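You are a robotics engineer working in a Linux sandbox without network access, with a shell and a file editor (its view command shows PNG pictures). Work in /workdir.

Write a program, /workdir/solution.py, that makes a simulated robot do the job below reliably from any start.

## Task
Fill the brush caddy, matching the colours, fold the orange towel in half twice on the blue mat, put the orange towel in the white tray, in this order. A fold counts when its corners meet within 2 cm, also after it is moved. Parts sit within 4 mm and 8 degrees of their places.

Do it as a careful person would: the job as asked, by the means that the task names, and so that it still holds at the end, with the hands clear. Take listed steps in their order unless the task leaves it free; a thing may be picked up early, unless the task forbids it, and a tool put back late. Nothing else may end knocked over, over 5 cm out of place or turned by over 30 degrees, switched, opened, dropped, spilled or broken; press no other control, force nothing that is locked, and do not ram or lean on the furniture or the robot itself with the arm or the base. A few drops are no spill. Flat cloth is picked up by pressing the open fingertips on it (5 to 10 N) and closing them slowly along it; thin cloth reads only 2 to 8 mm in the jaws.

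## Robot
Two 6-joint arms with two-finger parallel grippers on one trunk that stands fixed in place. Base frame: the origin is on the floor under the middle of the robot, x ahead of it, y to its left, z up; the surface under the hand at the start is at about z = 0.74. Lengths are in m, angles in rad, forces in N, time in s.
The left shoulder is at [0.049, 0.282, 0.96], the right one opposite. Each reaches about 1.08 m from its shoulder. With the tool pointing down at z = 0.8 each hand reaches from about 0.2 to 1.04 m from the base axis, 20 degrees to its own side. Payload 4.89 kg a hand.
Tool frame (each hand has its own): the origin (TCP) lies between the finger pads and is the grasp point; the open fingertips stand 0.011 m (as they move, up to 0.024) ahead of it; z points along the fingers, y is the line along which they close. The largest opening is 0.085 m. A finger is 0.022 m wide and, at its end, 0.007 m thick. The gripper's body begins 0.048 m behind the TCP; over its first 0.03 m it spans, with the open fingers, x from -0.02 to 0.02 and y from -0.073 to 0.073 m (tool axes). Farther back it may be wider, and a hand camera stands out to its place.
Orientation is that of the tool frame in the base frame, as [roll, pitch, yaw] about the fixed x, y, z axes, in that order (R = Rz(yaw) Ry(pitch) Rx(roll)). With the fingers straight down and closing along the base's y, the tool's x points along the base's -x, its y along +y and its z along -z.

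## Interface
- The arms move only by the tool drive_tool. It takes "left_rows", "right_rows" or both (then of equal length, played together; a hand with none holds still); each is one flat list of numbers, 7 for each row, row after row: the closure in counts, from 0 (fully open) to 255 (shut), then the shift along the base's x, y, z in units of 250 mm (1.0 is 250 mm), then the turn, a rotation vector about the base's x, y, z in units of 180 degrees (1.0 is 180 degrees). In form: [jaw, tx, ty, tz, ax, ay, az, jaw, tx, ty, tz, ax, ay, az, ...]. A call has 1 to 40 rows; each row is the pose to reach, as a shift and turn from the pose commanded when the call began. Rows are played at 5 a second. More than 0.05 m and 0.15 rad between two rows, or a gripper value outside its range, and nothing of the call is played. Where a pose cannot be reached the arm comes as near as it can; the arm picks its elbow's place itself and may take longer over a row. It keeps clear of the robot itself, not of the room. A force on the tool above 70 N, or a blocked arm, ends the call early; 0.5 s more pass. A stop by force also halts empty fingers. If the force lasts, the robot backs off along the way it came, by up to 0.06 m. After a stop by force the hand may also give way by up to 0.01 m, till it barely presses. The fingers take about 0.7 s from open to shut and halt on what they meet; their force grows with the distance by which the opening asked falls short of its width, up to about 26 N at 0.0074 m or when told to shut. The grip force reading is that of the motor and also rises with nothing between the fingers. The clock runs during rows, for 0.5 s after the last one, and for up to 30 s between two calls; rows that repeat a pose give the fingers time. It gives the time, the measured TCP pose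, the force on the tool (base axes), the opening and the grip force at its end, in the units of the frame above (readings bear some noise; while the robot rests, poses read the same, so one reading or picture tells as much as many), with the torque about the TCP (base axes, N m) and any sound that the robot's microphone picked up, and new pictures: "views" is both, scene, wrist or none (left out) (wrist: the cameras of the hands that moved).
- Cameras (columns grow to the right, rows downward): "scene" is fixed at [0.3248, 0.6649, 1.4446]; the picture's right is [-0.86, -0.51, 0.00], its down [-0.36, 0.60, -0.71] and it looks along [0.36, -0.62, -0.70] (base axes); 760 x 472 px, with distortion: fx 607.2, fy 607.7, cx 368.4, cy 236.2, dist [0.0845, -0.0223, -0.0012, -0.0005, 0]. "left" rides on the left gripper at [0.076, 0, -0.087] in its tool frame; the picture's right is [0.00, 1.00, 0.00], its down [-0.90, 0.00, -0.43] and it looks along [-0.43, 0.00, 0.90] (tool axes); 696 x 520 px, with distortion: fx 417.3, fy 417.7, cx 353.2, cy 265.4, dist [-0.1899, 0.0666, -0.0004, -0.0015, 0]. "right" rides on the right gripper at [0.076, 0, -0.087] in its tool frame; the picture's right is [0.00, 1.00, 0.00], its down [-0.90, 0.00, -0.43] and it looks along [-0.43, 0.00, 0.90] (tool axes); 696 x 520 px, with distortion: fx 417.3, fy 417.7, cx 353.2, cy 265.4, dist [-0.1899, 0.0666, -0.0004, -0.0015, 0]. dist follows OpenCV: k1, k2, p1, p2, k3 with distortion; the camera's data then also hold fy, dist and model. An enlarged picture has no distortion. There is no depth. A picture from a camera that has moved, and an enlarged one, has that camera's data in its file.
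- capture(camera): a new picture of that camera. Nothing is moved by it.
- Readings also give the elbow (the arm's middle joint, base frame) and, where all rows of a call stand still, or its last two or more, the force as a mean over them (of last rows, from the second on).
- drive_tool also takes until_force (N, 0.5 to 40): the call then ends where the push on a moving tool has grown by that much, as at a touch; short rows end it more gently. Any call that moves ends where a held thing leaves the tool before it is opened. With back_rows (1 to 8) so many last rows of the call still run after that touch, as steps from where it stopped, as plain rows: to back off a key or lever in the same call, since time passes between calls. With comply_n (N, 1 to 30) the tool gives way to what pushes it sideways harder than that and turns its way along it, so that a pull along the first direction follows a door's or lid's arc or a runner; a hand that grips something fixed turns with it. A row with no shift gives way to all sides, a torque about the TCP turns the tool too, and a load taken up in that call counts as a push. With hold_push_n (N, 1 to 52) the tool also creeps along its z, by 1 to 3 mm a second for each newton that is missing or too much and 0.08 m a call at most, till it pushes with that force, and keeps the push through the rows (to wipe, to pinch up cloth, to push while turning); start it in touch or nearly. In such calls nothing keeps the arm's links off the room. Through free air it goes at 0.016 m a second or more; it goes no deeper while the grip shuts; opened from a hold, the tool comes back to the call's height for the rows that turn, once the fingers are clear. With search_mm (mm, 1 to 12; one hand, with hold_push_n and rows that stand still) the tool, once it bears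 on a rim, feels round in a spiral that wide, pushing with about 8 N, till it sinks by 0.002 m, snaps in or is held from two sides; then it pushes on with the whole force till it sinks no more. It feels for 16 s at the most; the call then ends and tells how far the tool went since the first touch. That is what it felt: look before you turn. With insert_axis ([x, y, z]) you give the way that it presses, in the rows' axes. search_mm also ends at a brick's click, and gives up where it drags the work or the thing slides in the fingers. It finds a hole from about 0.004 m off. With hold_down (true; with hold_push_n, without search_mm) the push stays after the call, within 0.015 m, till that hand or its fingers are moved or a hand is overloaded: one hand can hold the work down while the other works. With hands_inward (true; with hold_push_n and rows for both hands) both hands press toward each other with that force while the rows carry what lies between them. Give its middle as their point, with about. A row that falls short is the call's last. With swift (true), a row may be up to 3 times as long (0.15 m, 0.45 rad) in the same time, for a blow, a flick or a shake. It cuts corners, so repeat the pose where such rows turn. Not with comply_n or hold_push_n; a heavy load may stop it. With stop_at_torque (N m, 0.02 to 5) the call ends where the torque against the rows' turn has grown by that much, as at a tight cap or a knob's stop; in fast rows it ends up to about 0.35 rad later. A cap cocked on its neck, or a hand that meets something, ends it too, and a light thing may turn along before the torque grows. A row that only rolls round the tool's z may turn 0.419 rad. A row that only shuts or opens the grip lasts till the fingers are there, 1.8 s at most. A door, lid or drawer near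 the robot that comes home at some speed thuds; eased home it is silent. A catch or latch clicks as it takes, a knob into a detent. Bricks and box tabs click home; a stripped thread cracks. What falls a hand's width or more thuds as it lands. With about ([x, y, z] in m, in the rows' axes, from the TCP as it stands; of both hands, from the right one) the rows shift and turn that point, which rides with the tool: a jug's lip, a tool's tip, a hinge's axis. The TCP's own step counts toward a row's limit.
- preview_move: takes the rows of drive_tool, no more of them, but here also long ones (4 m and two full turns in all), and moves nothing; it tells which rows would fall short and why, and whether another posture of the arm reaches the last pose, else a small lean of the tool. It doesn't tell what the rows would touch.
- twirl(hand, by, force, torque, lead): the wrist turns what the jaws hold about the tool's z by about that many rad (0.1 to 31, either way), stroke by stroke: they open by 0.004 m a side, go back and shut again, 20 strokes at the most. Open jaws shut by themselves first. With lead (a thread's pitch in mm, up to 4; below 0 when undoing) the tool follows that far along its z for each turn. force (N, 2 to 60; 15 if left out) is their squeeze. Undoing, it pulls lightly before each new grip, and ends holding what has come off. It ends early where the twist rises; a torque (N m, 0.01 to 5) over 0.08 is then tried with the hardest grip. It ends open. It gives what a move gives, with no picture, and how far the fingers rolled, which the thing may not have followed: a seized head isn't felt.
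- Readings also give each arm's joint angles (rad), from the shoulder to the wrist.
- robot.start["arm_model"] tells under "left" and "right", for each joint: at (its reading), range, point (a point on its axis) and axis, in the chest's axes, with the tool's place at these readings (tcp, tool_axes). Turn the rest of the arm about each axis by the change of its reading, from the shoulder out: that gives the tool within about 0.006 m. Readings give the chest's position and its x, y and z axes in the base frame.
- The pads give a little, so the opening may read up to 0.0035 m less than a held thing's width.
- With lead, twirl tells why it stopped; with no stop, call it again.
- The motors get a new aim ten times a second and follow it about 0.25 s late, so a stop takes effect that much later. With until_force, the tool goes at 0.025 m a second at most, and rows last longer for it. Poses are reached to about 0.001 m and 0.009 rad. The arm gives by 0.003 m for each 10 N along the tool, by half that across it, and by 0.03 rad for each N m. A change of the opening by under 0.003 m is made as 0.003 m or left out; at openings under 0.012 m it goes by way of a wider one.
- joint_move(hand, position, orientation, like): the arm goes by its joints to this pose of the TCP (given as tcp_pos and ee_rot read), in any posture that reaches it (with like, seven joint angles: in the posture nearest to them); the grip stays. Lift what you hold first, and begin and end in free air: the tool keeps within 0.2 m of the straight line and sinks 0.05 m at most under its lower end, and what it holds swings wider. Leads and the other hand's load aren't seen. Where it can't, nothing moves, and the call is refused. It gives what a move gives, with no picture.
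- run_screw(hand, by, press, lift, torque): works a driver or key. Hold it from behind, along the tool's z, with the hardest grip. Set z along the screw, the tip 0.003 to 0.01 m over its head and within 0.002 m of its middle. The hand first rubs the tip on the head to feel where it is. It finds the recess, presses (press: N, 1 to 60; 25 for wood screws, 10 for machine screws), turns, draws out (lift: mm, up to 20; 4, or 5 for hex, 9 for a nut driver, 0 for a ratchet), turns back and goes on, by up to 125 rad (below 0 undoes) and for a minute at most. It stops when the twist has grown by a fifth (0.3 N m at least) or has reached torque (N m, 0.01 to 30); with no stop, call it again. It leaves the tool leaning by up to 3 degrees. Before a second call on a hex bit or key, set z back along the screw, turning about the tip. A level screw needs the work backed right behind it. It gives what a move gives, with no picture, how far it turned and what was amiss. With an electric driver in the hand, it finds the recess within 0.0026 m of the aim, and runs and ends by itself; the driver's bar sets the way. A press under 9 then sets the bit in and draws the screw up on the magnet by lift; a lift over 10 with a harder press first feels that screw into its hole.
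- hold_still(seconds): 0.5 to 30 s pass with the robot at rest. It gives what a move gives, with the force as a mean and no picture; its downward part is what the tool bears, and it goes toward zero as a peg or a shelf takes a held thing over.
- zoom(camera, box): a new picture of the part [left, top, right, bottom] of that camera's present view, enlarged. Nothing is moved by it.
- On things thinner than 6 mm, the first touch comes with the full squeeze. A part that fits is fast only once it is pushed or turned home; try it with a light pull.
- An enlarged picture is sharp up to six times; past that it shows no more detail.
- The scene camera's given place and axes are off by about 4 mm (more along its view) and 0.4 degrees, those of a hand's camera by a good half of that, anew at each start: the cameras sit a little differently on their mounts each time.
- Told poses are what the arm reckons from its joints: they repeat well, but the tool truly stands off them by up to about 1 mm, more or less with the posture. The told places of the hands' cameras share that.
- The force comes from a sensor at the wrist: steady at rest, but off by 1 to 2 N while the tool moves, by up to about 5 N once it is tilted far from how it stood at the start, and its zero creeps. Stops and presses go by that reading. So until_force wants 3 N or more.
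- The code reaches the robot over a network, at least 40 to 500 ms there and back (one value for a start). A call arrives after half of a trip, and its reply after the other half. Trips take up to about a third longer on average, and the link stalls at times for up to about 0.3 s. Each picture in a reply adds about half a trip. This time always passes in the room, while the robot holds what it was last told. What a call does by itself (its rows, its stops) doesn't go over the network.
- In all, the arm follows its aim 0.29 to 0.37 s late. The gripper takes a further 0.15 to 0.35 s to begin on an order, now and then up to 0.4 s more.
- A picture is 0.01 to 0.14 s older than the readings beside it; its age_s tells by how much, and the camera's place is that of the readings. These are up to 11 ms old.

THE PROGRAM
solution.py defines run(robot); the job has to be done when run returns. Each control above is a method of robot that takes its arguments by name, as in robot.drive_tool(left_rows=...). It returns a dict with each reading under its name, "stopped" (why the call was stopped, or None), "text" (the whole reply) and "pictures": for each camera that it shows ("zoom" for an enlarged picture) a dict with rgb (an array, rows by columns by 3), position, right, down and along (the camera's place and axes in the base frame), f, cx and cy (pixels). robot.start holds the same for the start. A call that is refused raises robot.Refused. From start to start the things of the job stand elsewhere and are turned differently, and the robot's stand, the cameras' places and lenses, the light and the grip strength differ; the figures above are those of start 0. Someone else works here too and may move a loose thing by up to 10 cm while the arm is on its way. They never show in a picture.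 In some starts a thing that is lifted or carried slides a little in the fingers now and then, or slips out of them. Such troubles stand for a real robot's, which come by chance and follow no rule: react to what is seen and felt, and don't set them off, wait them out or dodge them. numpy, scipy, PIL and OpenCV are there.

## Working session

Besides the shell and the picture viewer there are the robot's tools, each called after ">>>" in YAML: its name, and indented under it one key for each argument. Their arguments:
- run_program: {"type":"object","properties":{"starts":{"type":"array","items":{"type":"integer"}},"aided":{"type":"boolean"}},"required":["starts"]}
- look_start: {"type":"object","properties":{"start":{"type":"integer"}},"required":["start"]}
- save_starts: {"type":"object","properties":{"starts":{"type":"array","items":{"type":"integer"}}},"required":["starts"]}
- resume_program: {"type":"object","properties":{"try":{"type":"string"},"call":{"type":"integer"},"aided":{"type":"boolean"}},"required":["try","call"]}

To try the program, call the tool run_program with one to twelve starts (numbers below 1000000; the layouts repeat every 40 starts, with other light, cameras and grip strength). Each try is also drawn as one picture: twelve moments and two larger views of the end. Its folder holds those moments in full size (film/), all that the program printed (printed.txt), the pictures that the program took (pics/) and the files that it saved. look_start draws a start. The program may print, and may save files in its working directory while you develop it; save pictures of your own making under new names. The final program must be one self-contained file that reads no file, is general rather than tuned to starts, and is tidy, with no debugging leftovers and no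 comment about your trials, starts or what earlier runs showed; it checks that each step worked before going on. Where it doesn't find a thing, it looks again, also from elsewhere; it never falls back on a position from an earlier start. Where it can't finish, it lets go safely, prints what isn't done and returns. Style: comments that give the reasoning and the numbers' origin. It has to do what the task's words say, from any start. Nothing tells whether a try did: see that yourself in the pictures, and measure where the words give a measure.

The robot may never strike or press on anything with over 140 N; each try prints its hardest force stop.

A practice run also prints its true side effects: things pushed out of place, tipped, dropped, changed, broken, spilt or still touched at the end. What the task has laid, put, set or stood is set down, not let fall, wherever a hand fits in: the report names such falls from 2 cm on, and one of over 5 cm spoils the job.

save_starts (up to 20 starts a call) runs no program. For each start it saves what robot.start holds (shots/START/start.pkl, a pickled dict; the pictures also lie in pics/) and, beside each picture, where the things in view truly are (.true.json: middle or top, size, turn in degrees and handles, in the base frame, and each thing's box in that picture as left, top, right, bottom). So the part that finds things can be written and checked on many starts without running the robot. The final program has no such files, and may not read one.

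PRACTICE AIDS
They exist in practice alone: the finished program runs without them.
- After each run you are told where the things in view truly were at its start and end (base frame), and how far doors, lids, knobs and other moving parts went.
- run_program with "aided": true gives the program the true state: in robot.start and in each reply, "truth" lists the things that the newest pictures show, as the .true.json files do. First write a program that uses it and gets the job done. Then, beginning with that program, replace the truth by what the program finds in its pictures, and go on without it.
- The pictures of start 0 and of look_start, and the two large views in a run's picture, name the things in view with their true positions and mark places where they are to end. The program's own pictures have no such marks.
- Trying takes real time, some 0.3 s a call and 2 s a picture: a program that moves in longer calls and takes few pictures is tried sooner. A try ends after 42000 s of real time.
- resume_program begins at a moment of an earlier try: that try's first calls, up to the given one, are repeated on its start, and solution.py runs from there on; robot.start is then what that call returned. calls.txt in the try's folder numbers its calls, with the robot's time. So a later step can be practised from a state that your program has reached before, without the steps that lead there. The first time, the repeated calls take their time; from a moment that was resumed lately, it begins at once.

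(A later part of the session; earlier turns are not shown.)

```bash
cd /workdir && cat src/f_towel.py
```

```text
# ---------------------------------------------------------------- folding the towel

SHUT_TIP = tip_ahead(0)
HELD = 0.027    # a pinched corner is held this far inside both its edges
HALF = SIDE / 2 - HELD      # so the hands hold an edge straight at twice this apart


def turned(v, angle):
    return np.cos(angle) * v + np.sin(angle) * left_of(v)


class Pinch:
    """A pleat that is gathered from the towel's rim at `xy` along `inward`."""

    # By the number of plies: opening, how far inside the rim the outer finger comes down, lean,
    # push and slide. At thin cloth that finger stands on the mat, and the tool leans so that
    # both bear. Four plies would be pushed apart that way, so there both fingers stand on top.
    WAYS = {1: (0.05, -0.005, 0.05, 7, 0.012),
            2: (0.05, -0.005, 0.1, 9, 0.012),
            4: (0.06, 0.022, 0.0, 10, 0.02)}

    def __init__(self, xy, inward, yaw, plies=1):
        self.inward = inward
        self.opening, inside, lean, self.push, self.slide = self.WAYS[plies]
        tips = at_height(xy + inward * (self.opening / 2 + inside), TABLE + min(plies, 2) * PLY / 2)
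        self.pose = Pose(tips, yaw, lean * inward, tip_ahead(self.opening))

    @staticmethod
    def at_corner(hand, corner, leg=None):
        """Along the diagonal, or nearer the longer leg if little of the other one lies free."""
        # The inner pad comes down 45 mm from the corner and reaches 12 mm to each side.
        angle = np.arcsin(np.clip((min(corner.lengths) - 0.012) / 0.045, 0.14, np.sqrt(0.5)))
        long = int(np.argmax(corner.lengths))
        inward = unit(np.cos(angle) * corner.legs[long] + np.sin(angle) * corner.legs[1 - long])
        side = SIGN[hand] * np.pi / 2
        pinch = Pinch(corner.xy, inward, wrap(bearing(inward) + side, side / 2))
        # The turn after which the edge that is held points to the other hand.
        pinch.turn = wrap(-side - bearing(corner.legs[hand == "left"]))
        return pinch


class TowelJob:
    """Spreads the towel, folds it twice and lays it in the tray."""

    def __init__(self, rig, mat, caddy):
        self.rig, self.mat, self.caddy = rig, mat, caddy
        self.middle, self.tray = mat, None
        self.folds, self.taken = 0, []
        # The work is done right of the mat's middle, as the caddy may stand on its left rim,
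        # and from its near side on, as far as the arms can fold up.
        self.line, self.near = mat[1] - 0.045, max(mat[0] - 0.17, 0.35)

    def run(self):
        for _ in range(24):
            try:
                if self.step():
                    return
            except Failed as trouble:
                print(f"{trouble}; looking again")
                self.let_go()
        raise Failed("the towel is not " + ("in the tray" if self.folds == 2 else "folded twice"))

    def step(self):
        """See how the towel lies and do what comes next. Gives whether it is done."""
        outline = self.survey()
        sheet = Sheet(outline)
        if not self.is_neat(sheet):
            self.folds = 0
        if self.folds == 2:
            self.look_for_tray()
            if self.tray.gap(outline.xy).max() < 0.002:
                return True
            self.carry(sheet)
        elif self.folds == 1:
            self.fold_across(outline, sheet)
        elif self.is_neat(sheet):
            self.fold_over(outline, sheet)
        else:
            self.open_out(outline)
        return False

    def is_neat(self, sheet):
        """Is the towel a rectangle of the size that its folds should give?"""
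        depth, width = [(SIDE, SIDE), (SIDE / 2, SIDE), (SIDE / 2, SIDE / 2)][self.folds]
        return (-0.02 < sheet.depth - depth < 0.03 and -0.02 < sheet.width - width < 0.03
                and sheet.fill > 0.88)

    # ------------------------------------------------------------ looking

    def facing(self, hand, xy, far, yaw=0.0):
        """The pose that shows this place from `far`, from as straight above as the arm can."""
        # The middle of what the fingers leave free of the picture is 0.27 rad off the tool's z.
        sight = np.array([0.076 - far * np.sin(0.27), 0, far * np.cos(0.27) - 0.087])
        for more in np.arange(0, 1.0, 0.05):
            lean = -0.27 * heading(yaw) + more * self.rig.outward(hand, xy)
            pose = Pose(at_height(xy, TABLE) - Pose(UP, yaw, lean).rot @ sight, yaw, lean)
            if self.rig.fits(hand, pose):
                break
        return pose

    def outline(self, hand, centre):
        view = self.rig.view(hand)
        view.hide(self.caddy.hull(), 2)     # its wood is nearly the towel's colour
        return Outline(view, centre, TABLE + 2 ** self.folds * PLY - 0.001)

    def look(self, hand, xy, far, yaw=0.0):
        self.rig.look(hand, self.facing(hand, xy, far, yaw), opening=OPEN)
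        return self.outline(hand, xy)

    def park(self, hand):
        spot = [self.near, max(self.line + SIGN[hand] * 0.28, -0.1 if hand == "left" else -1), 1.05]
        return self.rig.reaching(hand, spot, 0.0, (0, 0.15 * SIGN[hand]))

    def survey(self):
        """The whole outline of the towel, with the left hand out of the picture."""
        self.rig.go("left", self.park("left"), opening=OPEN, roughly=True)
        far = (0.45, 0.36, 0.3)[self.folds]
        for _ in range(4):
            outline = self.look("right", self.middle, far)
            moved, self.middle = distance(outline.middle, self.middle), outline.middle
            if not outline.seen.all():
                far = min(far + 0.05, 0.5)
            elif far > 0.4 and np.ptp(outline.xy, axis=0).max() < 0.3 and not self.folds:
                far = 0.38      # a heap is small, and its hems show better from nearer by
            elif moved < 0.04:
                break
        return outline

    def look_for_tray(self):
        """Find the tray, which stands right of the mat."""
        near = self.mat + [0, -0.33] if self.tray is None else self.tray.xy
        for off in (None, (0, 0.05), (-0.08, 0.1), (0.08, 0.02)):
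            if off:
                self.rig.look("right", self.facing("right", near + off, 0.42))
            tray, fit = find_tray(self.rig.view("right"), near, 0.16)
            if fit > 0.4:
                self.tray = tray
                return
        raise Failed("the tray is not in sight")

    # ------------------------------------------------------------ handling cloth

    def holding(self, hand):
        """Shut on nothing the jaws read 0; each ply between them adds about 2 mm."""
        return not self.rig.asked[hand] and self.rig.opening(hand) > 0.0015

    def check_holding(self, *hands):
        for hand in hands:
            if not self.holding(hand):
                raise Failed(f"the towel is not in the {hand} hand")

    def tips(self, hand):
        return self.rig.pose(hand).point(SHUT_TIP)

    def held_at(self, hand, xy, z, yaw, lean=(0.0, 0.0)):
        """The pose with the shut fingertips at this place."""
        return self.rig.reaching(hand, at_height(xy, z), yaw, np.array(lean), SHUT_TIP)

    def pinch(self, pinches):
        rig = self.rig
        push = max(pinch.push for pinch in pinches.values())
        rig.move({hand: [(pinch.pose.shifted(z * UP), pinch.opening) for z in (0.08, 0.025)]
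                  for hand, pinch in pinches.items()}, rest=1)
        rig.move({hand: [(pinch.pose.shifted(0.002 * UP), None)] for hand, pinch in pinches.items()},
                 speed=0.02, until_force=6)
        rig.move({hand: [(None, None)] for hand in pinches}, least=3, hold_push_n=push)
        # Sliding inward while they shut, the fingers take the cloth well up between the pads.
        rig.move({hand: [(rig.pose(hand).shifted(at_height(pinch.slide * pinch.inward, 0)), 0.0)]
                  for hand, pinch in pinches.items()}, least=7, rest=2, hold_push_n=push)
        rig.move({hand: [(rig.pose(hand).shifted(0.02 * UP), None)] for hand in pinches}, speed=0.1)
        self.check_holding(*pinches)

    def both(self, ahead, z, half, yaws):
        """A leg for each hand: fingertips `ahead` of the near side, `half` to either side."""
        return {hand: self.held_at(hand, [self.near + ahead, self.line + SIGN[hand] * half], z,
                                   yaws[hand]) for hand in HANDS}

    def together(self, *legs, **options):
        stopped = self.rig.move({hand: [(leg[hand], None) for leg in legs] for hand in HANDS},
                                **options)
        self.check_holding(*HANDS)
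        return stopped

    def smooth_out(self, inward, plies=1):
        """Open while stroking outward just over the cloth, so that the pleat comes undone."""
        paths, opening = {}, Pinch.WAYS[1][0]
        for hand in inward:
            way = [at_height(self.tips(hand)[:2] - out * inward[hand], TABLE + plies * PLY + rise)
                   for out, rise in ((opening / 2, 0.003), (0.07, 0.003), (0.07, 0.05))]
            paths[hand] = [(self.rig.reaching(hand, tips, self.rig.pose(hand).yaw,
                                              ahead=tip_ahead(opening)), opening) for tips in way]
        self.rig.move(paths, speed=0.06, roughly=True)
        self.rise(*inward)

    def rise(self, *hands):
        """Straight up, to above everything on the table."""
        poses = {hand: self.rig.pose(hand) for hand in hands}
        self.rig.move({hand: [(self.rig.reaching(
            hand, at_height(pose.pos, max(pose.pos[2], 0.9)), pose.yaw, pose.lean), None)]
            for hand, pose in poses.items()}, roughly=True)

    def lay_down(self, hand, spot):
        """Draw what this hand holds to a spot of the mat and let go there."""
        here, yaw = self.tips(hand), self.rig.pose(hand).yaw
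        way = [self.held_at(hand, spot, TABLE + 0.012, yaw)]
        if here[2] > 0.95:      # hanging cloth is laid out from far to near, not dropped in a heap
            way.insert(0, self.held_at(hand, spot + [0.25, 0], min(here[2], 1.1), yaw))
        self.rig.go(hand, *way, speed=0.12, roughly=True)
        self.smooth_out({hand: turned(heading(yaw), -SIGN[hand] * np.pi / 2)})
        self.middle = spot + [0.1, -0.05 * SIGN[hand]]

    def let_go(self):
        """After a mishap: set down what is still held, and free both hands."""
        holding = [hand for hand in HANDS if self.holding(hand)]
        if len(holding) == 2:
            yaws = {hand: self.rig.pose(hand).yaw for hand in HANDS}
            half = distance(*map(self.tips, HANDS)) / 2
            leg = self.both(0.05, TABLE + 0.015, half, yaws)
            self.rig.move({hand: [(leg[hand], None)] for hand in HANDS}, speed=0.12, roughly=True)
            self.smooth_out({hand: heading(-SIGN[hand] * np.pi / 4) for hand in HANDS})
        for hand in HANDS:
            if hand not in holding:
                self.rig.go(hand, opening=OPEN, roughly=True)
                self.rise(hand)
                self.rig.go(hand, self.park(hand), roughly=True)
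        if len(holding) == 1:
            self.lay_down(holding[0], self.corner_spot(holding[0]))

    # ------------------------------------------------------------ spreading

    def corner_spot(self, hand):
        """Where this hand would best find its corner."""
        return np.array([self.near + 0.05, self.line + SIGN[hand] * 0.09])

    def room(self, hand, pinch):
        """The least of the hand's gap to caddy and tray and of the arm's spare reach."""
        points = pinch.pose.pos + hand_points(pinch.opening) @ pinch.pose.rot.T
        gaps = [self.caddy.gap(points[points[:, 2] < FILLED_TOP + 0.005, :2]).min(),
                self.rig.spare_reach(hand, pinch.pose.shifted(0.08 * UP)),
                self.rig.spare_fold(hand, pinch.pose)]
        if self.tray:
            gaps.append(abs(self.tray.gap(points[points[:, 2] < TRAY_RIM + 0.005, :2])).min())
        return min(gaps)

    def pairs(self, corners):
        """Corners for the left and the right hand that may be neighbours, the likeliest first."""
        ranked = []
        for pair in itertools.permutations(corners, 2):
            apart, true = distance(pair[0].xy, pair[1].xy), pair[0].score * pair[1].score
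            turn = max(abs(Pinch.at_corner(*each).turn) for each in zip(HANDS, pair))
            between = [corner.score for corner in corners if corner not in pair
                       and (corner.index - pair[0].index) % 10 ** 6
                       < (pair[1].index - pair[0].index) % 10 ** 6]
            # One of them has to lie well open, to be still free when the other has been lifted.
            if ((0.1 if true > 0.2 else 0.2) < apart < SIDE + 0.02 and turn < 1.9
                    and max(min(corner.lengths) for corner in pair) > 0.033):
                free = sum(min(*corner.lengths, 0.05) for corner in pair)
                again = sum(distance([corner.xy for corner in pair], old).max() < 0.03
                            for old in self.taken)
                ranked.append((true + 0.3 * (pair[0].score + pair[1].score) + 15 * free
                               - 0.2 * turn - sum(between) - 0.7 * again, pair))
        return [pair for _, pair in sorted(ranked, key=lambda trial: -trial[0])]

    def aside(self, hand, corners):
        """Where the corner that is taken first waits, so that the other hand has room."""
        other = HANDS[hand == "left"]
        pinches = {each: Pinch.at_corner(each, corners[each]) for each in HANDS}
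        between = corners[hand].xy - corners[other].xy
        apart = np.clip(np.linalg.norm(between) - 0.03, 0.22, 0.25)
        for toward in (0.0, 0.5, 1.0, 2.0):     # along the edge if it can, else more to its side
            xy = corners[other].xy + apart * unit(unit(between) + [0, toward * SIGN[hand]])
            pose = self.held_at(hand, xy, TABLE + 0.09, pinches[hand].pose.yaw)
            look = self.facing(other, corners[other].xy, 0.25, pinches[other].pose.yaw)
            if self.rig.can({hand: [(pinches[hand].pose, None)] + [(pose, None)] * 3,
                             other: [(self.park(other), None)] * 2
                             + [(look, None), (pinches[other].pose, None)]}):
                return pose
        return None

    def open_out(self, outline):
        """Spread the towel by two corners, or else draw a corner to where both hands have room."""
        corners = outline.corners()
        for pair in self.pairs(corners)[:1]:
            self.taken.append([corner.xy for corner in pair])
            held = dict(zip(HANDS, pair))
            # The more covered corner is taken first, as lifting the other one might bury it.
            first = min(HANDS, key=lambda hand: min(*held[hand].lengths, 0.04))
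            rooms = {hand: self.room(hand, Pinch.at_corner(hand, held[hand])) for hand in HANDS}
            aside = min(rooms.values()) > 0.008 and self.aside(first, held)
            if aside:
                return self.spread(held, first, aside)
            worst = first if min(rooms.values()) > 0.008 else min(HANDS, key=rooms.get)
            if self.drag(held[worst], self.corner_spot(worst)):
                return None
        for corner in sorted(corners, key=lambda corner: -corner.score - 10 * min(corner.lengths)):
            side = HANDS[int(corner.xy[1] < outline.middle[1])]
            if distance(corner.xy, self.corner_spot(side)) > 0.06:
                if self.drag(corner, self.corner_spot(side)):
                    return None
        raise Failed("no corner of the towel can be taken")

    def aim(self, hand, corner, within=0.025):
        """Look at the corner again from close by, just before it is taken."""
        yaw = Pinch.at_corner(hand, corner).pose.yaw
        for _ in range(2):
            seen = corner_near(self.look(hand, corner.xy, 0.25, yaw), corner.xy, within)
            moved, corner, within = distance(seen.xy, corner.xy), seen, 0.025
            if moved < 0.03:
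                break
        return Pinch.at_corner(hand, corner)

    def drag(self, corner, spot):
        """Draw this corner to the spot, with whichever hand has room. Gives whether one had."""
        for hand, other in (HANDS[::-1], HANDS):
            pinch = Pinch.at_corner(hand, corner)
            if self.room(hand, pinch) > 0.008 and self.rig.can({
                    hand: [(pinch.pose, None),
                           (self.held_at(hand, spot, TABLE + 0.012, pinch.pose.yaw), None)],
                    other: [(self.park(other), None)] * 2}):
                self.rig.go(other, self.park(other), roughly=True)
                pinch = self.aim(hand, corner)
                self.pinch({hand: pinch})
                self.rig.go(hand, self.held_at(hand, (corner.xy + spot) / 2, TABLE + 0.07,
                                               pinch.pose.yaw), speed=0.1)
                self.rig.go(hand, self.held_at(hand, spot, TABLE + 0.012, pinch.pose.yaw), speed=0.1)
                self.smooth_out({hand: pinch.inward})
                self.middle = self.middle + 0.7 * (spot - corner.xy)
                return True
        return False

    def spread(self, corners, first, aside):
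        """Let the towel hang from two corners and draw it flat onto the mat."""
        rig, second = self.rig, HANDS[first == "left"]
        rig.go(second, self.park(second), roughly=True)
        pinches = {first: self.aim(first, corners[first])}
        self.pinch(pinches)
        rig.go(first, aside, speed=0.1)
        pinches[second] = self.aim(second, corners[second], within=0.07)
        self.pinch({second: pinches[second]})
        yaws = {hand: pinch.pose.yaw + pinch.turn for hand, pinch in pinches.items()}
        half = min(distance(*map(self.tips, HANDS)) / 2, 0.12)
        self.together(self.both(0.12, 0.95, half, yaws), self.both(0.15, 1.1, half, yaws),
                      speed=0.15, rest=2)
        self.together(self.both(0.15, 1.1, SIDE / 2 - 0.008, yaws), speed=0.015, until_force=3)
        half = distance(*map(self.tips, HANDS)) / 2 - 0.003
        self.together(self.both(0.27, 1.1, half, yaws), speed=0.15, rest=3)
        self.together(*(self.both(ahead, z, half, yaws) for ahead, z in (
            (0.27, 1.045), (0.05, 0.785), (0.0, TABLE + 0.01))), speed=0.12)
        self.smooth_out({hand: turned(pinch.inward, pinch.turn) for hand, pinch in pinches.items()})
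        self.middle = np.array([self.near + 0.13, self.line])

    # ------------------------------------------------------------ folding

    def fold_over(self, outline, sheet):
        """Hang the towel from its near corners, lay it down away from the robot, and bring
        those corners back onto the lower ones."""
        rig = self.rig
        corners = {hand: corner_near(outline, sheet.place(0, sheet.width * (hand == "right")), 0.03)
                   for hand in HANDS}
        rig.move({hand: [(self.facing(hand, corner.xy, 0.25, SIGN[hand] * np.pi / 4), OPEN)]
                  for hand, corner in corners.items()}, rest=1, roughly=True, views="wrist")
        self.pinch({hand: Pinch.at_corner(hand, corner_near(self.outline(hand, corner.xy),
                                                            corner.xy, 0.02))
                    for hand, corner in corners.items()})

        def leg(ahead, z, degrees):
            return self.both(ahead, z, HALF, {hand: SIGN[hand] * np.radians(degrees) for hand in HANDS})

        for _ in range(3):
            self.together(leg(0.05, 0.925, 70), leg(-0.04, 1.045, 100), speed=0.15, rest=2)
            self.together(leg(0.06, 1.01, 100), leg(0.13, 0.965, 100), leg(0.18, 0.885, 45),
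                          leg(0.1, 0.835, 45), speed=0.12, rest=1, views="wrist")
            lower = self.lower_corners()
            if lower:
                break
        else:
            raise Failed("the towel's lower edge doesn't come to lie flat")
        right = unit(lower[1] - lower[0])
        away = left_of(right)
        # The second fold leaves the inner ply 18 mm longer than the outer one. Laid half of that
        # to the right, it ends half of that off at either end.
        middle = (lower[0] + lower[1]) / 2 + HELD * away + 0.008 * right
        self.together({hand: self.held_at(hand, middle - SIGN[hand] * HALF * right, TABLE + 0.016,
                                          bearing(away) + SIGN[hand] * np.pi / 4)
                       for hand in HANDS}, speed=0.1)
        self.smooth_out({hand: unit(away + SIGN[hand] * right) for hand in HANDS}, plies=2)
        self.folds, self.middle = 1, middle + (SIDE / 4 - HELD) * away

    def lower_corners(self):
        """The two corners that lie on the mat under the hands, if both lie flat."""
        lower = []
        for hand in HANDS:
            expected = np.array([self.near, self.line + SIGN[hand] * SIDE / 2])
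            near = [corner for corner in self.outline(hand, expected).corners()
                    if distance(corner.xy, expected) < 0.07 and corner.score > 0.3]
            if not near:
                return None
            lower.append(min(near, key=lambda corner: distance(corner.xy, expected)).xy)
        return lower if abs(distance(*lower) - SIDE) < 0.015 else None

    def fold_across(self, outline, sheet):
        """Take the strip's left end in an arc onto its right end."""
        rig, hand = self.rig, "right"
        right, away, yaw = sheet.right, sheet.away, bearing(sheet.away)

        def on_end(outline, side):
            """The place on this end's rim that lies 6 cm from the open side, near the corners."""
            inside = sheet.centre + side * 0.09 * right
            inside = inside + (0.06 - outline.extent(inside, -away)) * away
            return inside + outline.extent(inside, side * right) * side * right

        def over(xy, along, z, back=0.0):
            return self.held_at(hand, xy + along * right, TABLE + z, yaw, -back * right)

        start = on_end(outline, -1)
        self.pinch({hand: Pinch(start, right, yaw, plies=2)})
        rig.go(hand, over(start, 0.04, 0.045), over(start, 0.08, 0.1), over(start, 0.15, 0.125),
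               speed=0.12, rest=1, views="wrist")
        self.check_holding(hand)
        # The lying half slides a little as the other one is lifted, so its end is measured now.
        end = on_end(self.outline(hand, sheet.centre), 1)
        # The 4 cm of cloth that are gathered in the jaws fall outward as the hand draws off.
        rig.go(hand, over(end, -0.085, 0.09, 0.2), over(end, -0.04, 0.04, 0.3), speed=0.12)
        self.check_holding(hand)
        rig.go(hand, opening=0.04, rest=1)
        rig.go(hand, over(end, -0.015, 0.045, 0.3), over(end, -0.015, 0.1, 0.3), speed=0.08)
        self.rise(hand)
        self.folds, self.middle = 2, sheet.centre + SIDE / 4 * right

    def carry(self, sheet):
        """Let the packet hang from near its last crease, and lay it into the tray free end first."""
        rig, hand = self.rig, "right"
        right, yaw = sheet.right, bearing(sheet.away)
        rig.go(hand, self.facing(hand, sheet.centre, 0.3))
        self.pinch({hand: Pinch(sheet.place(0.065, 0), right, yaw, plies=4)})
        held = self.tips(hand)[:2]
        free = (sheet.place(0, sheet.width) - held) @ right

        def over(xy, along, z, lean):
            return self.held_at(hand, xy + along * right, TABLE + z, yaw, lean * right)

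        rig.go(hand, over(held, 0.005, 0.05, 0.15), over(held, 0.04, free + 0.065, 0.45), speed=0.1)
        goal = self.tray.xy + held - sheet.centre - 0.012 * right
        rig.go(hand, over(goal, free + 0.03, free + 0.065, 0.45), speed=0.12, rest=1, views="wrist")
        self.check_holding(hand)
        rig.view(hand)
        # It is laid 4 cm too far and drawn back, which pulls its plies straight.
        rig.go(hand, over(goal, free + 0.03, free + 0.02, 0.45),
               over(goal, 0.04 + 0.35 * free, 0.01 + 0.65 * free, 0.45),
               over(goal, 0.04, 0.035, 0.45), speed=0.08)
        rig.go(hand, over(goal, 0.01, 0.022, 0.3), over(goal, 0, 0.014, 0.15), speed=0.06)
        rig.go(hand, rig.pose(hand).shifted(at_height(-0.02 * right, 0.012)), opening=0.06,
               least=4, rest=2)
        self.rise(hand)
        self.middle = self.tray.xy
```

```bash
cd /workdir && cat src/e_towelvision.py dev/hooks.py dev/x3.py dev/tail3.py dev/tail1.py
```

```text
# ---------------------------------------------------------------- seeing the towel and the tray

SIDE = 0.31     # of the square towel, measured lying flat
PLY = 0.006     # one layer of it lies this high


class Outline:
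    """The towel's rim as seen from above at height z: points 1 mm apart, anticlockwise."""

    def __init__(self, view, centre, z=TABLE + 0.005, half=0.3):
        self.view, self.z = view, z
        grid = Grid(centre, half, 0.001)
        places = at_height(grid.xy, z)
        # Red over blue, in logarithms, is about 1.2 on the towel, 0 on grey and -0.8 on the mat.
        warm = view.sample((view.log[..., 0] - view.log[..., 2]) * view.free, places)
        mask = cv2.morphologyEx(np.uint8(warm > 0.45), cv2.MORPH_OPEN, np.ones((3, 3)))
        rims = cv2.findContours(mask, cv2.RETR_EXTERNAL, cv2.CHAIN_APPROX_NONE)[0]
        rim = max(rims, key=cv2.contourArea, default=None)
        if rim is None or cv2.contourArea(rim) * grid.step ** 2 < 0.002:
            raise Failed("the towel is not in sight")
        self.area = cv2.contourArea(rim) * grid.step ** 2
        xy = ndimage.gaussian_filter1d(grid.xy[rim[:, 0, 1], rim[:, 0, 0]], 1, 0, mode="wrap")
        if np.sum(left_of(xy) * np.roll(xy, -1, 0)) < 0:
            xy = xy[::-1]
        way = np.cumsum(distance(xy, np.roll(xy, 1, 0)))
        self.xy = np.stack([np.interp(np.arange(way[0], way[-1], 0.001), way, part)
                            for part in xy.T], -1)
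        # Where a finger or the picture's border cuts it, the rim is not the towel's own.
        around = self.xy[:, None] + 0.004 * heading(np.arange(6) * np.pi / 3)
        self.seen = view.sample(view.free, at_height(around, z)).min(1) > 0.5
        self.seen &= np.abs(self.xy - centre[:2]).max(1) < half - 0.003
        self.middle = (self.xy.min(0) + self.xy.max(0)) / 2

    def extent(self, start, way):
        """How far it is from a place on the towel to the rim in this direction."""
        ahead, aside = (self.xy - start) @ way, (self.xy - start) @ left_of(way)
        there = self.seen & (ahead > 0) & (np.abs(aside) < 0.015)
        if there.sum() < 10:
            raise Failed("the towel's rim doesn't show where it should")
        return np.median(ahead[there])

    def corners(self):
        """The places where the rim turns by about a right angle."""
        def on(steps):
            return np.roll(self.xy, -steps, 0)

        back, forth = unit(on(-15) - on(-4)), unit(on(15) - on(4))
        angle = np.arctan2(np.sum(left_of(forth) * back, 1), np.sum(forth * back, 1))
        sharp = np.sum((on(-8) + on(8) - 2 * self.xy) * unit(back + forth), 1)
        sharp *= np.abs(angle - np.pi / 2) < 0.6
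        peaks = (sharp == ndimage.maximum_filter1d(sharp, 21, mode="wrap")) & (sharp > 0.004)
        whole = ndimage.minimum_filter1d(self.seen, 25, mode="wrap")
        return [Corner(self, index) for index in np.nonzero(peaks & whole)[0]]


class Corner:
    """A corner of an outline. Its legs lead along the rim: clockwise, then anticlockwise."""

    def __init__(self, outline, index):
        self.index = index
        points, self.legs, self.lengths = [], [], []
        for way in (-1, 1):
            rim = outline.xy.take(index + way * np.arange(4, 80), 0, mode="wrap")
            count = 12
            for _ in range(3):      # a line through the rim, as far as the rim keeps to it
                middle = rim[:min(count, 36)].mean(0)
                leg = unit(rim[min(count, 36) // 2:min(count, 36)].mean(0) - middle)
                off = np.abs((rim - middle) @ left_of(leg)) > 0.002
                count = max(np.argmax(np.append(off, True)), 8)
            points.append(middle)
            self.legs.append(leg)
            self.lengths.append(0.001 * (count + 4))
        back, forth = self.legs
        square = max(left_of(forth) @ back, 0.3)
        self.xy = points[0] + back * ((points[1] - points[0]) @ left_of(forth)) / square
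        # A crease may look like a corner too. A true one is square and has a hem along both legs.
        self.hem = min(hem_step(outline, self.xy, leg, way * left_of(leg), length)
                       for leg, way, length in zip(self.legs, (-1, 1), self.lengths))
        self.score = (ramp(abs(back @ forth), 0.5, 0.25) * ramp(self.hem, 0.01, 0.12)
                      * ramp(max(self.lengths), 0.024, 0.036))


def hem_step(outline, corner, leg, inward, length):
    """How plainly a hem runs along this leg: about 0.2 if one does, 0.03 at most if not.

    The hem is darker and redder than the cloth and ends sharply some 6 mm in, whereas the
    shading of a fold fades gradually.
    """
    places = (corner + np.linspace(0.011, np.clip(length - 0.003, 0.014, 0.03), 8)[:, None, None] * leg
              + 0.001 * np.arange(14)[:, None] * inward)
    tone = outline.view.sample(outline.view.log, at_height(places, outline.z)).mean(0) @ [-1, 2, 0]
    return max(tone[mm + 2] - tone[mm - 2] - abs(tone[mm + 6] - tone[mm + 2])
               - max(tone[mm - 2] - tone[mm - 4], 0) for mm in range(4, 8))


def corner_near(outline, xy, within):
    """The likeliest corner within this distance of where one is expected."""
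    near = [corner for corner in outline.corners() if distance(corner.xy, xy) < within]
    if not near:
        raise Failed("a corner of the towel is not where it should be")
    return max(near, key=lambda corner: corner.score - 0.5 * distance(corner.xy, xy) / within)


class Sheet:
    """The rectangle round an outline. `away` and `right` lead along its sides."""

    def __init__(self, outline):
        centre, size, angle = cv2.minAreaRect(np.float32(1000 * outline.xy))
        self.centre = np.array(centre) / 1000
        self.away = heading(wrap(4 * np.radians(angle)) / 4)
        self.right = -left_of(self.away)
        self.depth, self.width = (np.ptp(outline.xy @ side) for side in (self.away, self.right))
        self.fill = outline.area / (self.depth * self.width)

    def place(self, from_near, from_left):
        return (self.centre + (from_near - self.depth / 2) * self.away
                + (from_left - self.width / 2) * self.right)


# The tray, measured in pictures from above: a square with a thin white rim.
TRAY_HALF = 0.1155      # to the middle of the rim
TRAY_RIM = TABLE + 0.03
TRAY_FLOOR = TABLE + 0.004


class Tray:
    """Where the tray stands."""

    def __init__(self, xy, yaw):
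        self.xy, self.yaw = np.array(xy), float(yaw)

    def gap(self, xy):
        """How far outside the rim these places lie (below 0: inside)."""
        along = heading(self.yaw)
        return np.maximum(abs((xy - self.xy) @ along), abs((xy - self.xy) @ left_of(along))) - TRAY_HALF

    def rim_score(self, view):
        """How much of the rim shows as a line that is brighter than both its sides (0 to 1)."""
        out = heading(self.yaw + np.arange(4) * np.pi / 2)[:, None]
        rim = self.xy + TRAY_HALF * (out + np.linspace(-0.85, 0.85, 30)[:, None] * left_of(out))
        points = at_height([rim, rim + 0.005 * out, rim - 0.005 * out], TRAY_RIM)
        on, outside, inside = view.sample(view.log, points).mean(-1)
        shown = view.sample(view.free * (view.sat < 0.3), points).min(0)
        return (ramp(on - np.maximum(outside, inside), 0, 0.15) * shown).sum() / max(shown.sum(), 50)


def find_tray(view, near, reach):
    """The tray within `reach` of `near` and how well its rim fits, from 0 to 1."""
    grid = Grid(near, reach + TRAY_HALF, 0.0015)
    places = at_height(grid.xy, TRAY_RIM)
    bright = view.sample(view.log.mean(2), places)
    shown = ndimage.minimum_filter(view.sample(view.free * (view.sat < 0.3), places), 7)
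    ridge = np.max([bright - np.maximum(np.roll(bright, 3, axis), np.roll(bright, -3, axis))
                    for axis in (0, 1)], 0)
    trials, cells = [], Grid(np.zeros(2), 1.3 * TRAY_HALF, grid.step).xy
    for yaw in np.radians(np.arange(-30, 31, 2)):
        template = 1.0 * (np.abs(Tray((0, 0), yaw).gap(cells)) < 0.0025)
        xy, score = grid.best(grid.match(ramp(ridge, 0, 0.15) * shown, template))
        trials.append((score, *xy, yaw))
    place, score = climb(lambda place: Tray(place[:2], place[2]).rim_score(view),
                         max(trials)[1:], [0.002, 0.002, 0.02], 3)
    return Tray(place[:2], place[2]), score


import pickle, traceback
np.set_printoptions(precision=3, suppress=True, linewidth=200)
LOG=[]; MOVES=[]
def _wrap():
    ov=Rig.view; om=Rig.move
    def tag(): return '/'.join(f.name for f in traceback.extract_stack()[-6:-2] if f.name not in ('run','_run_code','<module>','look','go','together','<dictcomp>','<listcomp>'))
    def view(s,h):
        v=ov(s,h); r=s.reading
        if h in (r.get('pictures') or {}):
            LOG.append((tag(),h,{k:(x if k!='pictures' else {h:x[h]}) for k,x in r.items() if k!='text'},s.cast[h],s.shift[h]))
        return v
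    def move(s,paths,*a,**k):
        out=om(s,paths,*a,**k)
        MOVES.append((tag(),{h:p[-1][0] and p[-1][0].pos for h,p in paths.items()},{k:x for k,x in s.reading.items() if k not in('pictures',)}))
        return out
    Rig.view=view; Rig.move=move
_wrap()
def truth_of(rig,name,r=None):
    tr=(r or rig.reading).get('truth') or []
    for t in (tr['things'] if isinstance(tr,dict) else tr):
        if t['name']==name.replace('brush','dauber brush') or t['name']==name: return t
def save():
    pickle.dump(LOG,open('log.pkl','wb')); pickle.dump(MOVES,open('moves.pkl','wb'))
def towel_job(robot):
    rig=Rig(robot); r=robot.capture(camera='scene')
    c=truth_of(rig,'brush caddy',r); mat=np.array(truth_of(rig,'blue mat',r)['top'][:2])
    return TowelJob(rig,mat,Caddy(c['centre'][:2],np.radians(c['yaw'])))
def own(rig): return np.array(truth_of(rig,'orange towel')['own_corners'])
def resumed(robot,folds):
    st=dict(robot.start)
    st['arm_model']={h:{'point':[[.06,SIGN[h]*.42,0]]} for h in HANDS}
    st['pictures']={h:robot.capture(camera=h)['pictures'][h] for h in HANDS}
    robot.start=st
    job=towel_job(robot); job.folds=folds; job.rig.far_limit=job.mat[0]+.16
    job.middle=np.array(truth_of(job.rig,'orange towel',robot.capture(camera='right'))['centre'][:2])
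    return job
def describe(job):
    t=truth_of(job.rig,'orange towel')
    if not t: return 'unseen'
    oc=np.array(t['own_corners'])[:,:2]
    if job.folds==1: return 'f1 %s %s'%(((oc[1]-oc[0])*1000).round(),((oc[2]-oc[3])*1000).round()) if distance(oc[0],oc[1])<.1 else 'f1 %s %s'%(((oc[1]-oc[2])*1000).round(),((oc[0]-oc[3])*1000).round())
    if job.folds==2: return 'f2 %s max %.0f'%(((oc-oc.mean(0))*1000).round().astype(int).tolist(),1000*distance(oc[:,None],oc[None]).max())
    return 'open %s'%t['lies_open']
def report(job):
    o=job.survey(); h=Sheet(o)
    print('t%.0f %s | %.0fx%.0f %.2f'%(job.rig.reading['time_s'],describe(job),h.depth*1000,h.width*1000,h.fill)); return h
def cycle(self,sheet,w=.07,inside=-.005,l0=.15,l1=.45,push=10,slide=.025,mode='corner',n=10):
    rig, hand = self.rig, "right"
    R,A=sheet.right,sheet.away
    xy,d,L={'ends':(sheet.place(.03,sheet.width),-R,.19),'corner':(sheet.place(0.003,sheet.width-.003),unit(A-R),.21),'near':(sheet.place(0,sheet.width-.03),A,.19)}[mode]
    yaw=wrap(2*(bearing(d)+np.pi/2)+.3)/2-.15
    def at(along,z,lean,op): return Pose(at_height(xy+along*d,z),yaw,lean*d,tip_ahead(op))
    a=inside+w/2; z0=TABLE+w/2*np.sin(l0)+.007*np.sin(l0)
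    rig.go(hand,at(a,.85,l0,w),at(a,z0+.02,l0,w),opening=w,rest=1)
    rig.go(hand,at(a,z0+.001,l0,w),speed=.02,until_force=6)
    rig.go(hand,least=3,hold_push_n=push)
    z=rig.pose(hand).point(tip_ahead(w))[2]; 
    rig.go(hand,at(a+slide,z,l1,0),opening=0.,least=n,rest=2,hold_push_n=push)
    def loc():
        oc=own(rig); p=rig.pose(hand); return '%.4f'%rig.opening(hand),*(((oc-p.point(SHUT_TIP))@p.rot*1000).round().astype(int).tolist())
    z2=self.tips(hand)[2]; held=self.tips(hand)[:2]; free=L-(held-xy)@d
    def over(along,z,lean=.3,t=0): return self.held_at(hand,held+along*d,TABLE+z,yaw+t,lean*turned(d,t))
    rig.go(hand,over(.015,.07),over(.07,free+.06),speed=.1)
    rig.go(hand,over(.07,free+.06,t=-1.57),rest=3); rig.go(hand,over(.7*free,free+.06),rest=1,views='wrist'); rig.view(hand); print(' z %.1f %.1f hang'%((z-z0)*1e3,(z2-TABLE)*1e3),*loc())
    rig.go(hand,over(.7*free,free+.015),over(.35*free,.7*free),over(.1*free,.35*free),over(0,.02),speed=.08)
    rig.go(hand, rig.pose(hand).shifted(at_height(-0.005 * d, 0.012)), opening=0.04, least=3, rest=1)
    rig.go(hand, rig.pose(hand).shifted(at_height(-0.01 * d, 0.04)),speed=.08)
    self.rise(hand)
def run(robot):
    t=robot.start['time_s']; V=sorted([(abs(t-a),k) for k,a in enumerate(TIMES)])[0][1]
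    job=resumed(robot,2); print(VAR[V])
    try:
        for _ in range(3):
            h=report(job)
            if h.fill<.85: break
            cycle(job,h,**VAR[V])
        report(job)
    finally: save()
TIMES=[113.4,114.4,116.0]
VAR=[dict(),dict(w=.07,l0=.2,l1=.2,slide=.01),dict(mode='ends',w=.06,l0=.15,l1=.4,slide=.02)]
_sv=TowelJob.survey; N=[0]
def sv(s):
    o=_sv(s); h=Sheet(o); N[0]+=1
    print('t%.0f %s | %.0fx%.0f %.2f'%(s.rig.reading['time_s'],describe(s),h.depth*1000,h.width*1000,h.fill))
    if N[0]>LIMIT: raise KeyboardInterrupt
    return o
TowelJob.survey=sv
def nm(s,c):
    oc=own(s.rig); return '%d%s'%(distance(oc,c.xy).argmin(),'' if distance(oc,c.xy).min()<.012 else '?')
_sp=TowelJob.spread
def sp(s,cs,first,aside):
    print('spread',[nm(s,c) for c in cs.values()],first,end=' '); return _sp(s,cs,first,aside)
TowelJob.spread=sp
_dr=TowelJob.drag
def dr(s,c,spot):
    print('drag',nm(s,c),end=' '); return _dr(s,c,spot)
TowelJob.drag=dr
LIMIT=7
def run(robot):
    job=towel_job(robot); rig=job.rig; rig.far_limit=job.mat[0]+.16
    try: job.run(); print('DONE')
    except Failed as e: print('FAILED',e)
    except KeyboardInterrupt: print('limit')
    finally: save()
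import pickle
LOG=[]
def _wrap():
    ov=Rig.view
    def view(s,h):
        v=ov(s,h); r=s.reading
        if h in (r.get('pictures') or {}):
            import traceback; tag='/'.join(f.name for f in traceback.extract_stack()[-4:-1])
            LOG.append((tag,h,{k:(x if k!='pictures' else {h:x[h]}) for k,x in r.items() if k!='text'},s.cast[h],s.shift[h]))
        return v
    Rig.view=view
_wrap()
def truth_of(rig,name):
    tr=rig.reading.get('truth') or []
    for t in (tr['things'] if isinstance(tr,dict) else tr):
        if t['name']==name.replace('brush','dauber brush') or t['name']==name: return t
_loc=CaddyJob.locate
def loc(s,part,yaw):
    foot,axis=_loc(s,part,yaw); t=truth_of(s.rig,part.name)
    if t: print(part.colour[0]+('' if axis[2] else '(lying)'),'%.1f'%(distance(foot+axis*part.height/2,t['centre'])*1000),end=' ')
    return foot,axis
CaddyJob.locate=loc
def run(robot):
    rig=Rig(robot)
    mat,sc=find_mat([rig.view(h) for h in HANDS],np.array([.62,-.2]),.35)
    v=rig.look('right',rig.reaching('right',[*(mat+[-.12,-.22]),1.1],0,(-.1,-.1)),opening=OPEN)
    mat2,sc2=find_mat([v],mat,.1)
    try: CaddyJob(rig,mat2).run()
    except Failed as e: print('FAILED',e)
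    finally: pickle.dump(LOG,open('log.pkl','wb'))
```

```bash
cd /workdir && cat src/c_caddyvision.py
```

```text
# ---------------------------------------------------------------- seeing the caddy and its parts

# The caddy, measured in pictures from above: a wooden block with two rows of three holes.
# Each hole has a coloured ring 6 mm wide. Listed: place along and across, and radius.
CADDY_HALF = np.array([0.085, 0.0575])
CADDY_TOP = TABLE + 0.036
HOLES = np.array([(-0.056, -0.028, 0.0132), (0.0, -0.028, 0.0132), (0.056, -0.028, 0.0132),
                  (-0.056, 0.028, 0.0183), (0.0, 0.028, 0.0132), (0.056, 0.028, 0.0183)])
RING = 0.006
FILLED_TOP = TABLE + 0.108      # the cap of a bottle that stands in it


class Caddy:
    """Where the caddy stands, and which hole has which colour."""

    def __init__(self, xy, yaw, colours=None):
        self.xy, self.yaw, self.colours = np.array(xy), float(yaw), colours

    def place(self, local):
        along = heading(self.yaw)
        local = np.asarray(local)
        return self.xy + local[..., :1] * along + local[..., 1:2] * left_of(along)

    def hole(self, colour):
        return self.place(HOLES[self.colours.index(colour), :2])

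    def gap(self, xy):
        """How far outside the block these places lie (below 0: inside)."""
        along = heading(self.yaw)
        local = np.stack([(xy - self.xy) @ along, (xy - self.xy) @ left_of(along)], -1)
        over = np.abs(local) - CADDY_HALF
        return np.linalg.norm(np.maximum(over, 0), axis=-1) + np.minimum(over.max(-1), 0)

    def hull(self, top=FILLED_TOP):
        corners = self.place(CADDY_HALF * np.array([(1, 1), (1, -1), (-1, 1), (-1, -1)]))
        return at_height(corners[:, None], [TABLE, top]).reshape(-1, 3)

    def circles(self, widen):
        """Points and outward normals of a circle round each hole, `widen` off its edge."""
        out = heading(np.linspace(0, 2 * np.pi, 36, endpoint=False))
        xy = self.place(HOLES[:, :2])[:, None] + (HOLES[:, 2, None, None] + widen) * out
        return at_height(xy, CADDY_TOP), at_height(np.broadcast_to(out, xy.shape), 0)

    def outline(self):
        """Points and normals of all edges of the top."""
        points, normals = np.concatenate([self.circles(0), self.circles(RING)], 1).reshape(2, -1, 3)
        sides = heading(np.arange(4) * np.pi / 2)[:, None]
        border = (sides + np.linspace(-0.95, 0.95, 30)[:, None] * left_of(sides)) * CADDY_HALF
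        out = np.repeat(self.place(sides) - self.xy, 30, 1)
        return (np.concatenate([points, at_height(self.place(border), CADDY_TOP).reshape(-1, 3)]),
                np.concatenate([normals, at_height(out, 0).reshape(-1, 3)]))


def caddy_template(yaw, step):
    """What the top should show, turned by `yaw`: weights for wood and for coloured rings."""
    xy = Grid(np.zeros(2), 0.11, step).xy
    local = np.stack([xy @ heading(yaw), xy @ left_of(heading(yaw))], -1)
    off_hole = np.min([distance(local, hole) - hole[2] for hole in HOLES], 0)
    off_block = (np.abs(local) - CADDY_HALF).max(-1)
    rings = (off_hole > 0) & (off_hole < RING)
    face = (off_hole > RING) & (off_block < 0)
    round_it = (off_block > 0) & (off_block < 0.008)
    return face - 1.0 * rings - 0.5 * round_it, rings - 0.5 * face


def fit_caddy(view, caddy):
    """Set the edges of rings and block on the picture's edges. Gives the caddy and how well
    the part of it that shows fits, from 0 to 1; a true fit gives 0.5 to 0.6."""
    def score(place):
        return view.edge(*Caddy(place[:2], place[2]).outline()).sum()

    place, total = climb(score, [*caddy.xy, caddy.yaw], [0.001, 0.001, 0.015], 4)
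    caddy = Caddy(place[:2], place[2], caddy.colours)
    fit = total / max(view.sample(view.free, caddy.outline()[0]).sum(), 60)
    if caddy.colours:
        # The holes repeat, so a caddy moved by just one hole would fit but for its colours.
        rings = [(view.sample(view.colour(colour) * view.free, ring), view.sample(view.free, ring))
                 for colour, ring in zip(caddy.colours, caddy.circles(RING / 2)[0])
                 if colour != "black"]
        right, shown = np.sum(rings, (0, 2))
        fit *= ramp((right + 3) / (shown + 3), 0.3, 0.6)
    return caddy, fit


def find_caddy(view, near, reach):
    """The caddy within `reach` of `near` and how well it fits, from 0 to 1."""
    grid = Grid(near, reach + 0.11, 0.002)
    top = at_height(grid.xy, CADDY_TOP)
    paints = np.max([view.colour(part.colour) for part in PARTS if part.colour != "black"], 0)
    wood = view.sample(view.colour("wood") * ramp(view.sat, 0.68, 0.56) * view.free, top)
    paint = view.sample(paints * view.free, top)
    trials = []
    for yaw in np.radians(np.arange(0, 360, 4)):
        for_wood, for_paint = caddy_template(yaw, grid.step)
        xy, score = grid.best(grid.match(wood, for_wood) + grid.match(paint, for_paint))
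        trials.append((score, *xy, yaw))
    score, x, y, yaw = max(trials)
    # The block looks nearly the same turned half round; only the rings' sizes tell.
    both = [fit_caddy(view, Caddy((x, y), yaw + turn)) for turn in (0, np.pi)]
    return max(both, key=lambda found: found[1])[0], score


def read_ring_colours(view, caddy):
    """The colour of each hole, or None if some ring doesn't show its colour."""
    rings = caddy.circles(RING / 2)[0]
    match = np.zeros((len(HOLES), len(PARTS)))
    for k, part in enumerate(PARTS):
        # The black ring shines grey under a lamp, so it is told by having no colour.
        has = ramp(view.sat, 0.4, 0.25) if part.colour == "black" else view.colour(part.colour)
        fits = np.abs(HOLES[:, 2] - part.radius) < 0.003
        match[:, k] = view.sample(has * view.free, rings).mean(1) * fits
    holes, parts = optimize.linear_sum_assignment(-match)
    return [PARTS[k].colour for k in parts] if match[holes, parts].min() > 0.25 else None


class Part:
    """A brush or bottle: a coloured cylinder, with bristles or a cap from `body` up to `height`."""

    def __init__(self, colour, kind):
        self.colour, self.name = colour, f"{colour} {kind}"
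        # Measured in side views. A bottle's lowest 10 mm are clear, so its colour begins higher.
        # It is gripped high on the body, so that the fingers stay over its neighbours in the caddy.
        sizes = {"brush": (0.012, 0.0, 0.07, 0.088, 0.055),
                 "bottle": (0.0173, 0.01, 0.072, 0.1, 0.06)}
        self.radius, self.clear, self.body, self.height, self.grip = sizes[kind]

    def hull(self, foot, axis=UP):
        """Points round both ends."""
        across = unit(np.cross(axis, [0.6, 0.7, 0.4]))
        turn = heading(np.linspace(0, 2 * np.pi, 12, endpoint=False))
        rim = (self.radius + 0.001) * turn @ [across, np.cross(axis, across)]
        return np.concatenate([foot + rim, foot + self.height * axis + rim])


PARTS = [Part(colour, "brush") for colour in ("red", "green", "yellow", "black")]
PARTS += [Part(colour, "bottle") for colour in ("teal", "purple")]
TOP_RADIUS = 0.0112     # of the bristles and of the cap alike


def sight_lines(view, foot, axis):
    """Directions square to a cylinder's axis: away from the camera and sideways; and the slant."""
    ray = unit(foot + 0.035 * axis - view.origin)
    across = ray - axis * np.sum(ray * axis, -1, keepdims=True)
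    return unit(across), np.cross(axis, unit(across)), np.linalg.norm(across, axis=-1)


def part_score(view, has, part, foot, axis=UP, lowest=0.0):
    """How well the part's colour fits the picture with its foot at these places, and how much
    of it shows there. What is nearer its foot than `lowest` is hidden."""
    away, side, slant = sight_lines(view, foot, axis)
    r = part.radius
    along = np.linspace(max(part.clear, lowest) + 0.006, part.body - 0.006, 4)

    def ribs(offsets, along=along):
        return np.stack([foot + offset + t * axis for offset in offsets for t in along], -2)

    body = ribs([r * (np.sin(a) * side - np.cos(a) * away) for a in (-0.8, 0, 0.8)])
    free = view.sample(view.free, body)
    score = (view.sample(has, body) * free).sum(-1) / np.maximum(free.sum(-1), 1)
    not_there = [(0.8, ribs([(r + 0.005) * side, -(r + 0.005) * side]))]
    if not lowest:
        not_there.append((0.3, ribs([-(r + 0.002) * away], [-0.004, -0.01])))
    if part.colour != "black":      # bristles may be black
        not_there.append((0.3, ribs([0 * away], [part.height])))
    for weight, points in not_there:
        score -= weight * view.sample(has, points).mean(-1)
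    # Seen along its axis, a part shows next to nothing of its side.
    return score, free.mean(-1) * ramp(slant, 0.03, 0.25)


def joint_score(views, maps, part, foot, axis=UP, lowest=0.0):
    """The part's score over several pictures, each counting as far as it shows the part."""
    scores, shown = np.swapaxes([part_score(view, has, part, foot, axis, lowest)
                                 for view, has in zip(views, maps)], 0, 1)
    return (scores * shown).sum(0) / (shown.sum(0) + 0.2)


def colour_maps(views, part):
    return [view.colour(part.colour) * view.free for view in views]


def find_part(views, part, grid, caddy, axes=(UP,)):
    """The most likely foot of the part on the table, its axis (one of `axes`), and the score."""
    maps, trials = colour_maps(views, part), []
    for axis in axes:
        height = TABLE + part.radius * (1 - axis[2])
        feet = at_height(grid.xy - part.body / 2 * axis[:2], height)    # the grid is of middles
        score = joint_score(views, maps, part, feet, axis)
        xy, score = grid.best(score * (caddy.gap(grid.xy) > part.radius - 0.004))
        trials.append((at_height(xy - part.body / 2 * axis[:2], height), axis, score))
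    return max(trials, key=lambda trial: trial[2])


LEVEL_AXES = at_height(heading(np.arange(16) * np.pi / 8), 0)


def outline_score(view, has, part, foot, axis=UP):
    """How well the part's two side lines lie on edges of the picture, with its colour inside."""
    out = sight_lines(view, foot, axis)[1] * np.array([1, -1])[:, None, None]
    along = np.linspace(part.clear + 0.004, part.body - 0.008, 14)[:, None]
    points = foot + along * axis + part.radius * out
    return (view.edge(points, out) * (0.3 + view.sample(has, points - 0.003 * out))).mean()


def fit_standing(views, part, foot):
    """The exact foot of a standing part; each picture fixes it across its line of sight."""
    maps = [view.colour(part.colour) for view in views]

    def score(xy):
        return np.mean([outline_score(view, has, part, at_height(xy, TABLE))
                        for view, has in zip(views, maps)])

    trials = Grid(foot, 0.005, 0.001).xy.reshape(-1, 2)
    return at_height(climb(score, max(trials, key=score), [0.0005, 0.0005], 2)[0], TABLE)


def fit_lying(views, part, foot, axis):
    """The exact foot and axis of a lying part. Its top is the end that shows bristles or a cap."""
    maps = colour_maps(views, part)
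    middle = foot + part.body / 2 * axis

    def laid(place):
        axis = at_height(heading(place[2]), 0)
        return at_height(place[:2], foot[2]) - part.body / 2 * axis, axis

    def score(place):
        lines = [outline_score(view, has, part, *laid(place)) for view, has in zip(views, maps)]
        return joint_score(views, maps, part, *laid(place)) + np.mean(lines)

    def busy_top(foot, axis):
        across = np.cross(UP, axis)
        points = (foot + np.linspace(part.body + 0.005, part.height - 0.003, 8)[:, None, None] * axis
                  + np.linspace(-TOP_RADIUS - 0.001, TOP_RADIUS + 0.001, 40)[:, None] * across)
        return np.mean([view.edge(points, across).mean() for view in views])

    both = [laid(climb(score, [*middle[:2], bearing(axis) + turn], [0.004, 0.004, 0.1])[0])
            for turn in (0, np.pi)]
    return max(both, key=lambda found: busy_top(*found))


MAT_HALF = 0.21     # the mat is square and lies square to the robot


def find_mat(views, near, reach):
    """The mat's middle: where blue and the towel's orange fill its square. And the score."""
    grid = Grid(near, reach + MAT_HALF + 0.04, 0.005)
    table = at_height(grid.xy, TABLE)
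    seen = sum(view.sample((2 * np.maximum(view.colour("blue"), view.colour("orange")) - 1)
                           * view.free, table) for view in views)
    inside = np.abs(Grid(np.zeros(2), MAT_HALF + 0.04, grid.step).xy).max(-1) <= MAT_HALF
    return grid.best(grid.match(np.clip(seen, -1, 1), 2.0 * inside - 1))
```

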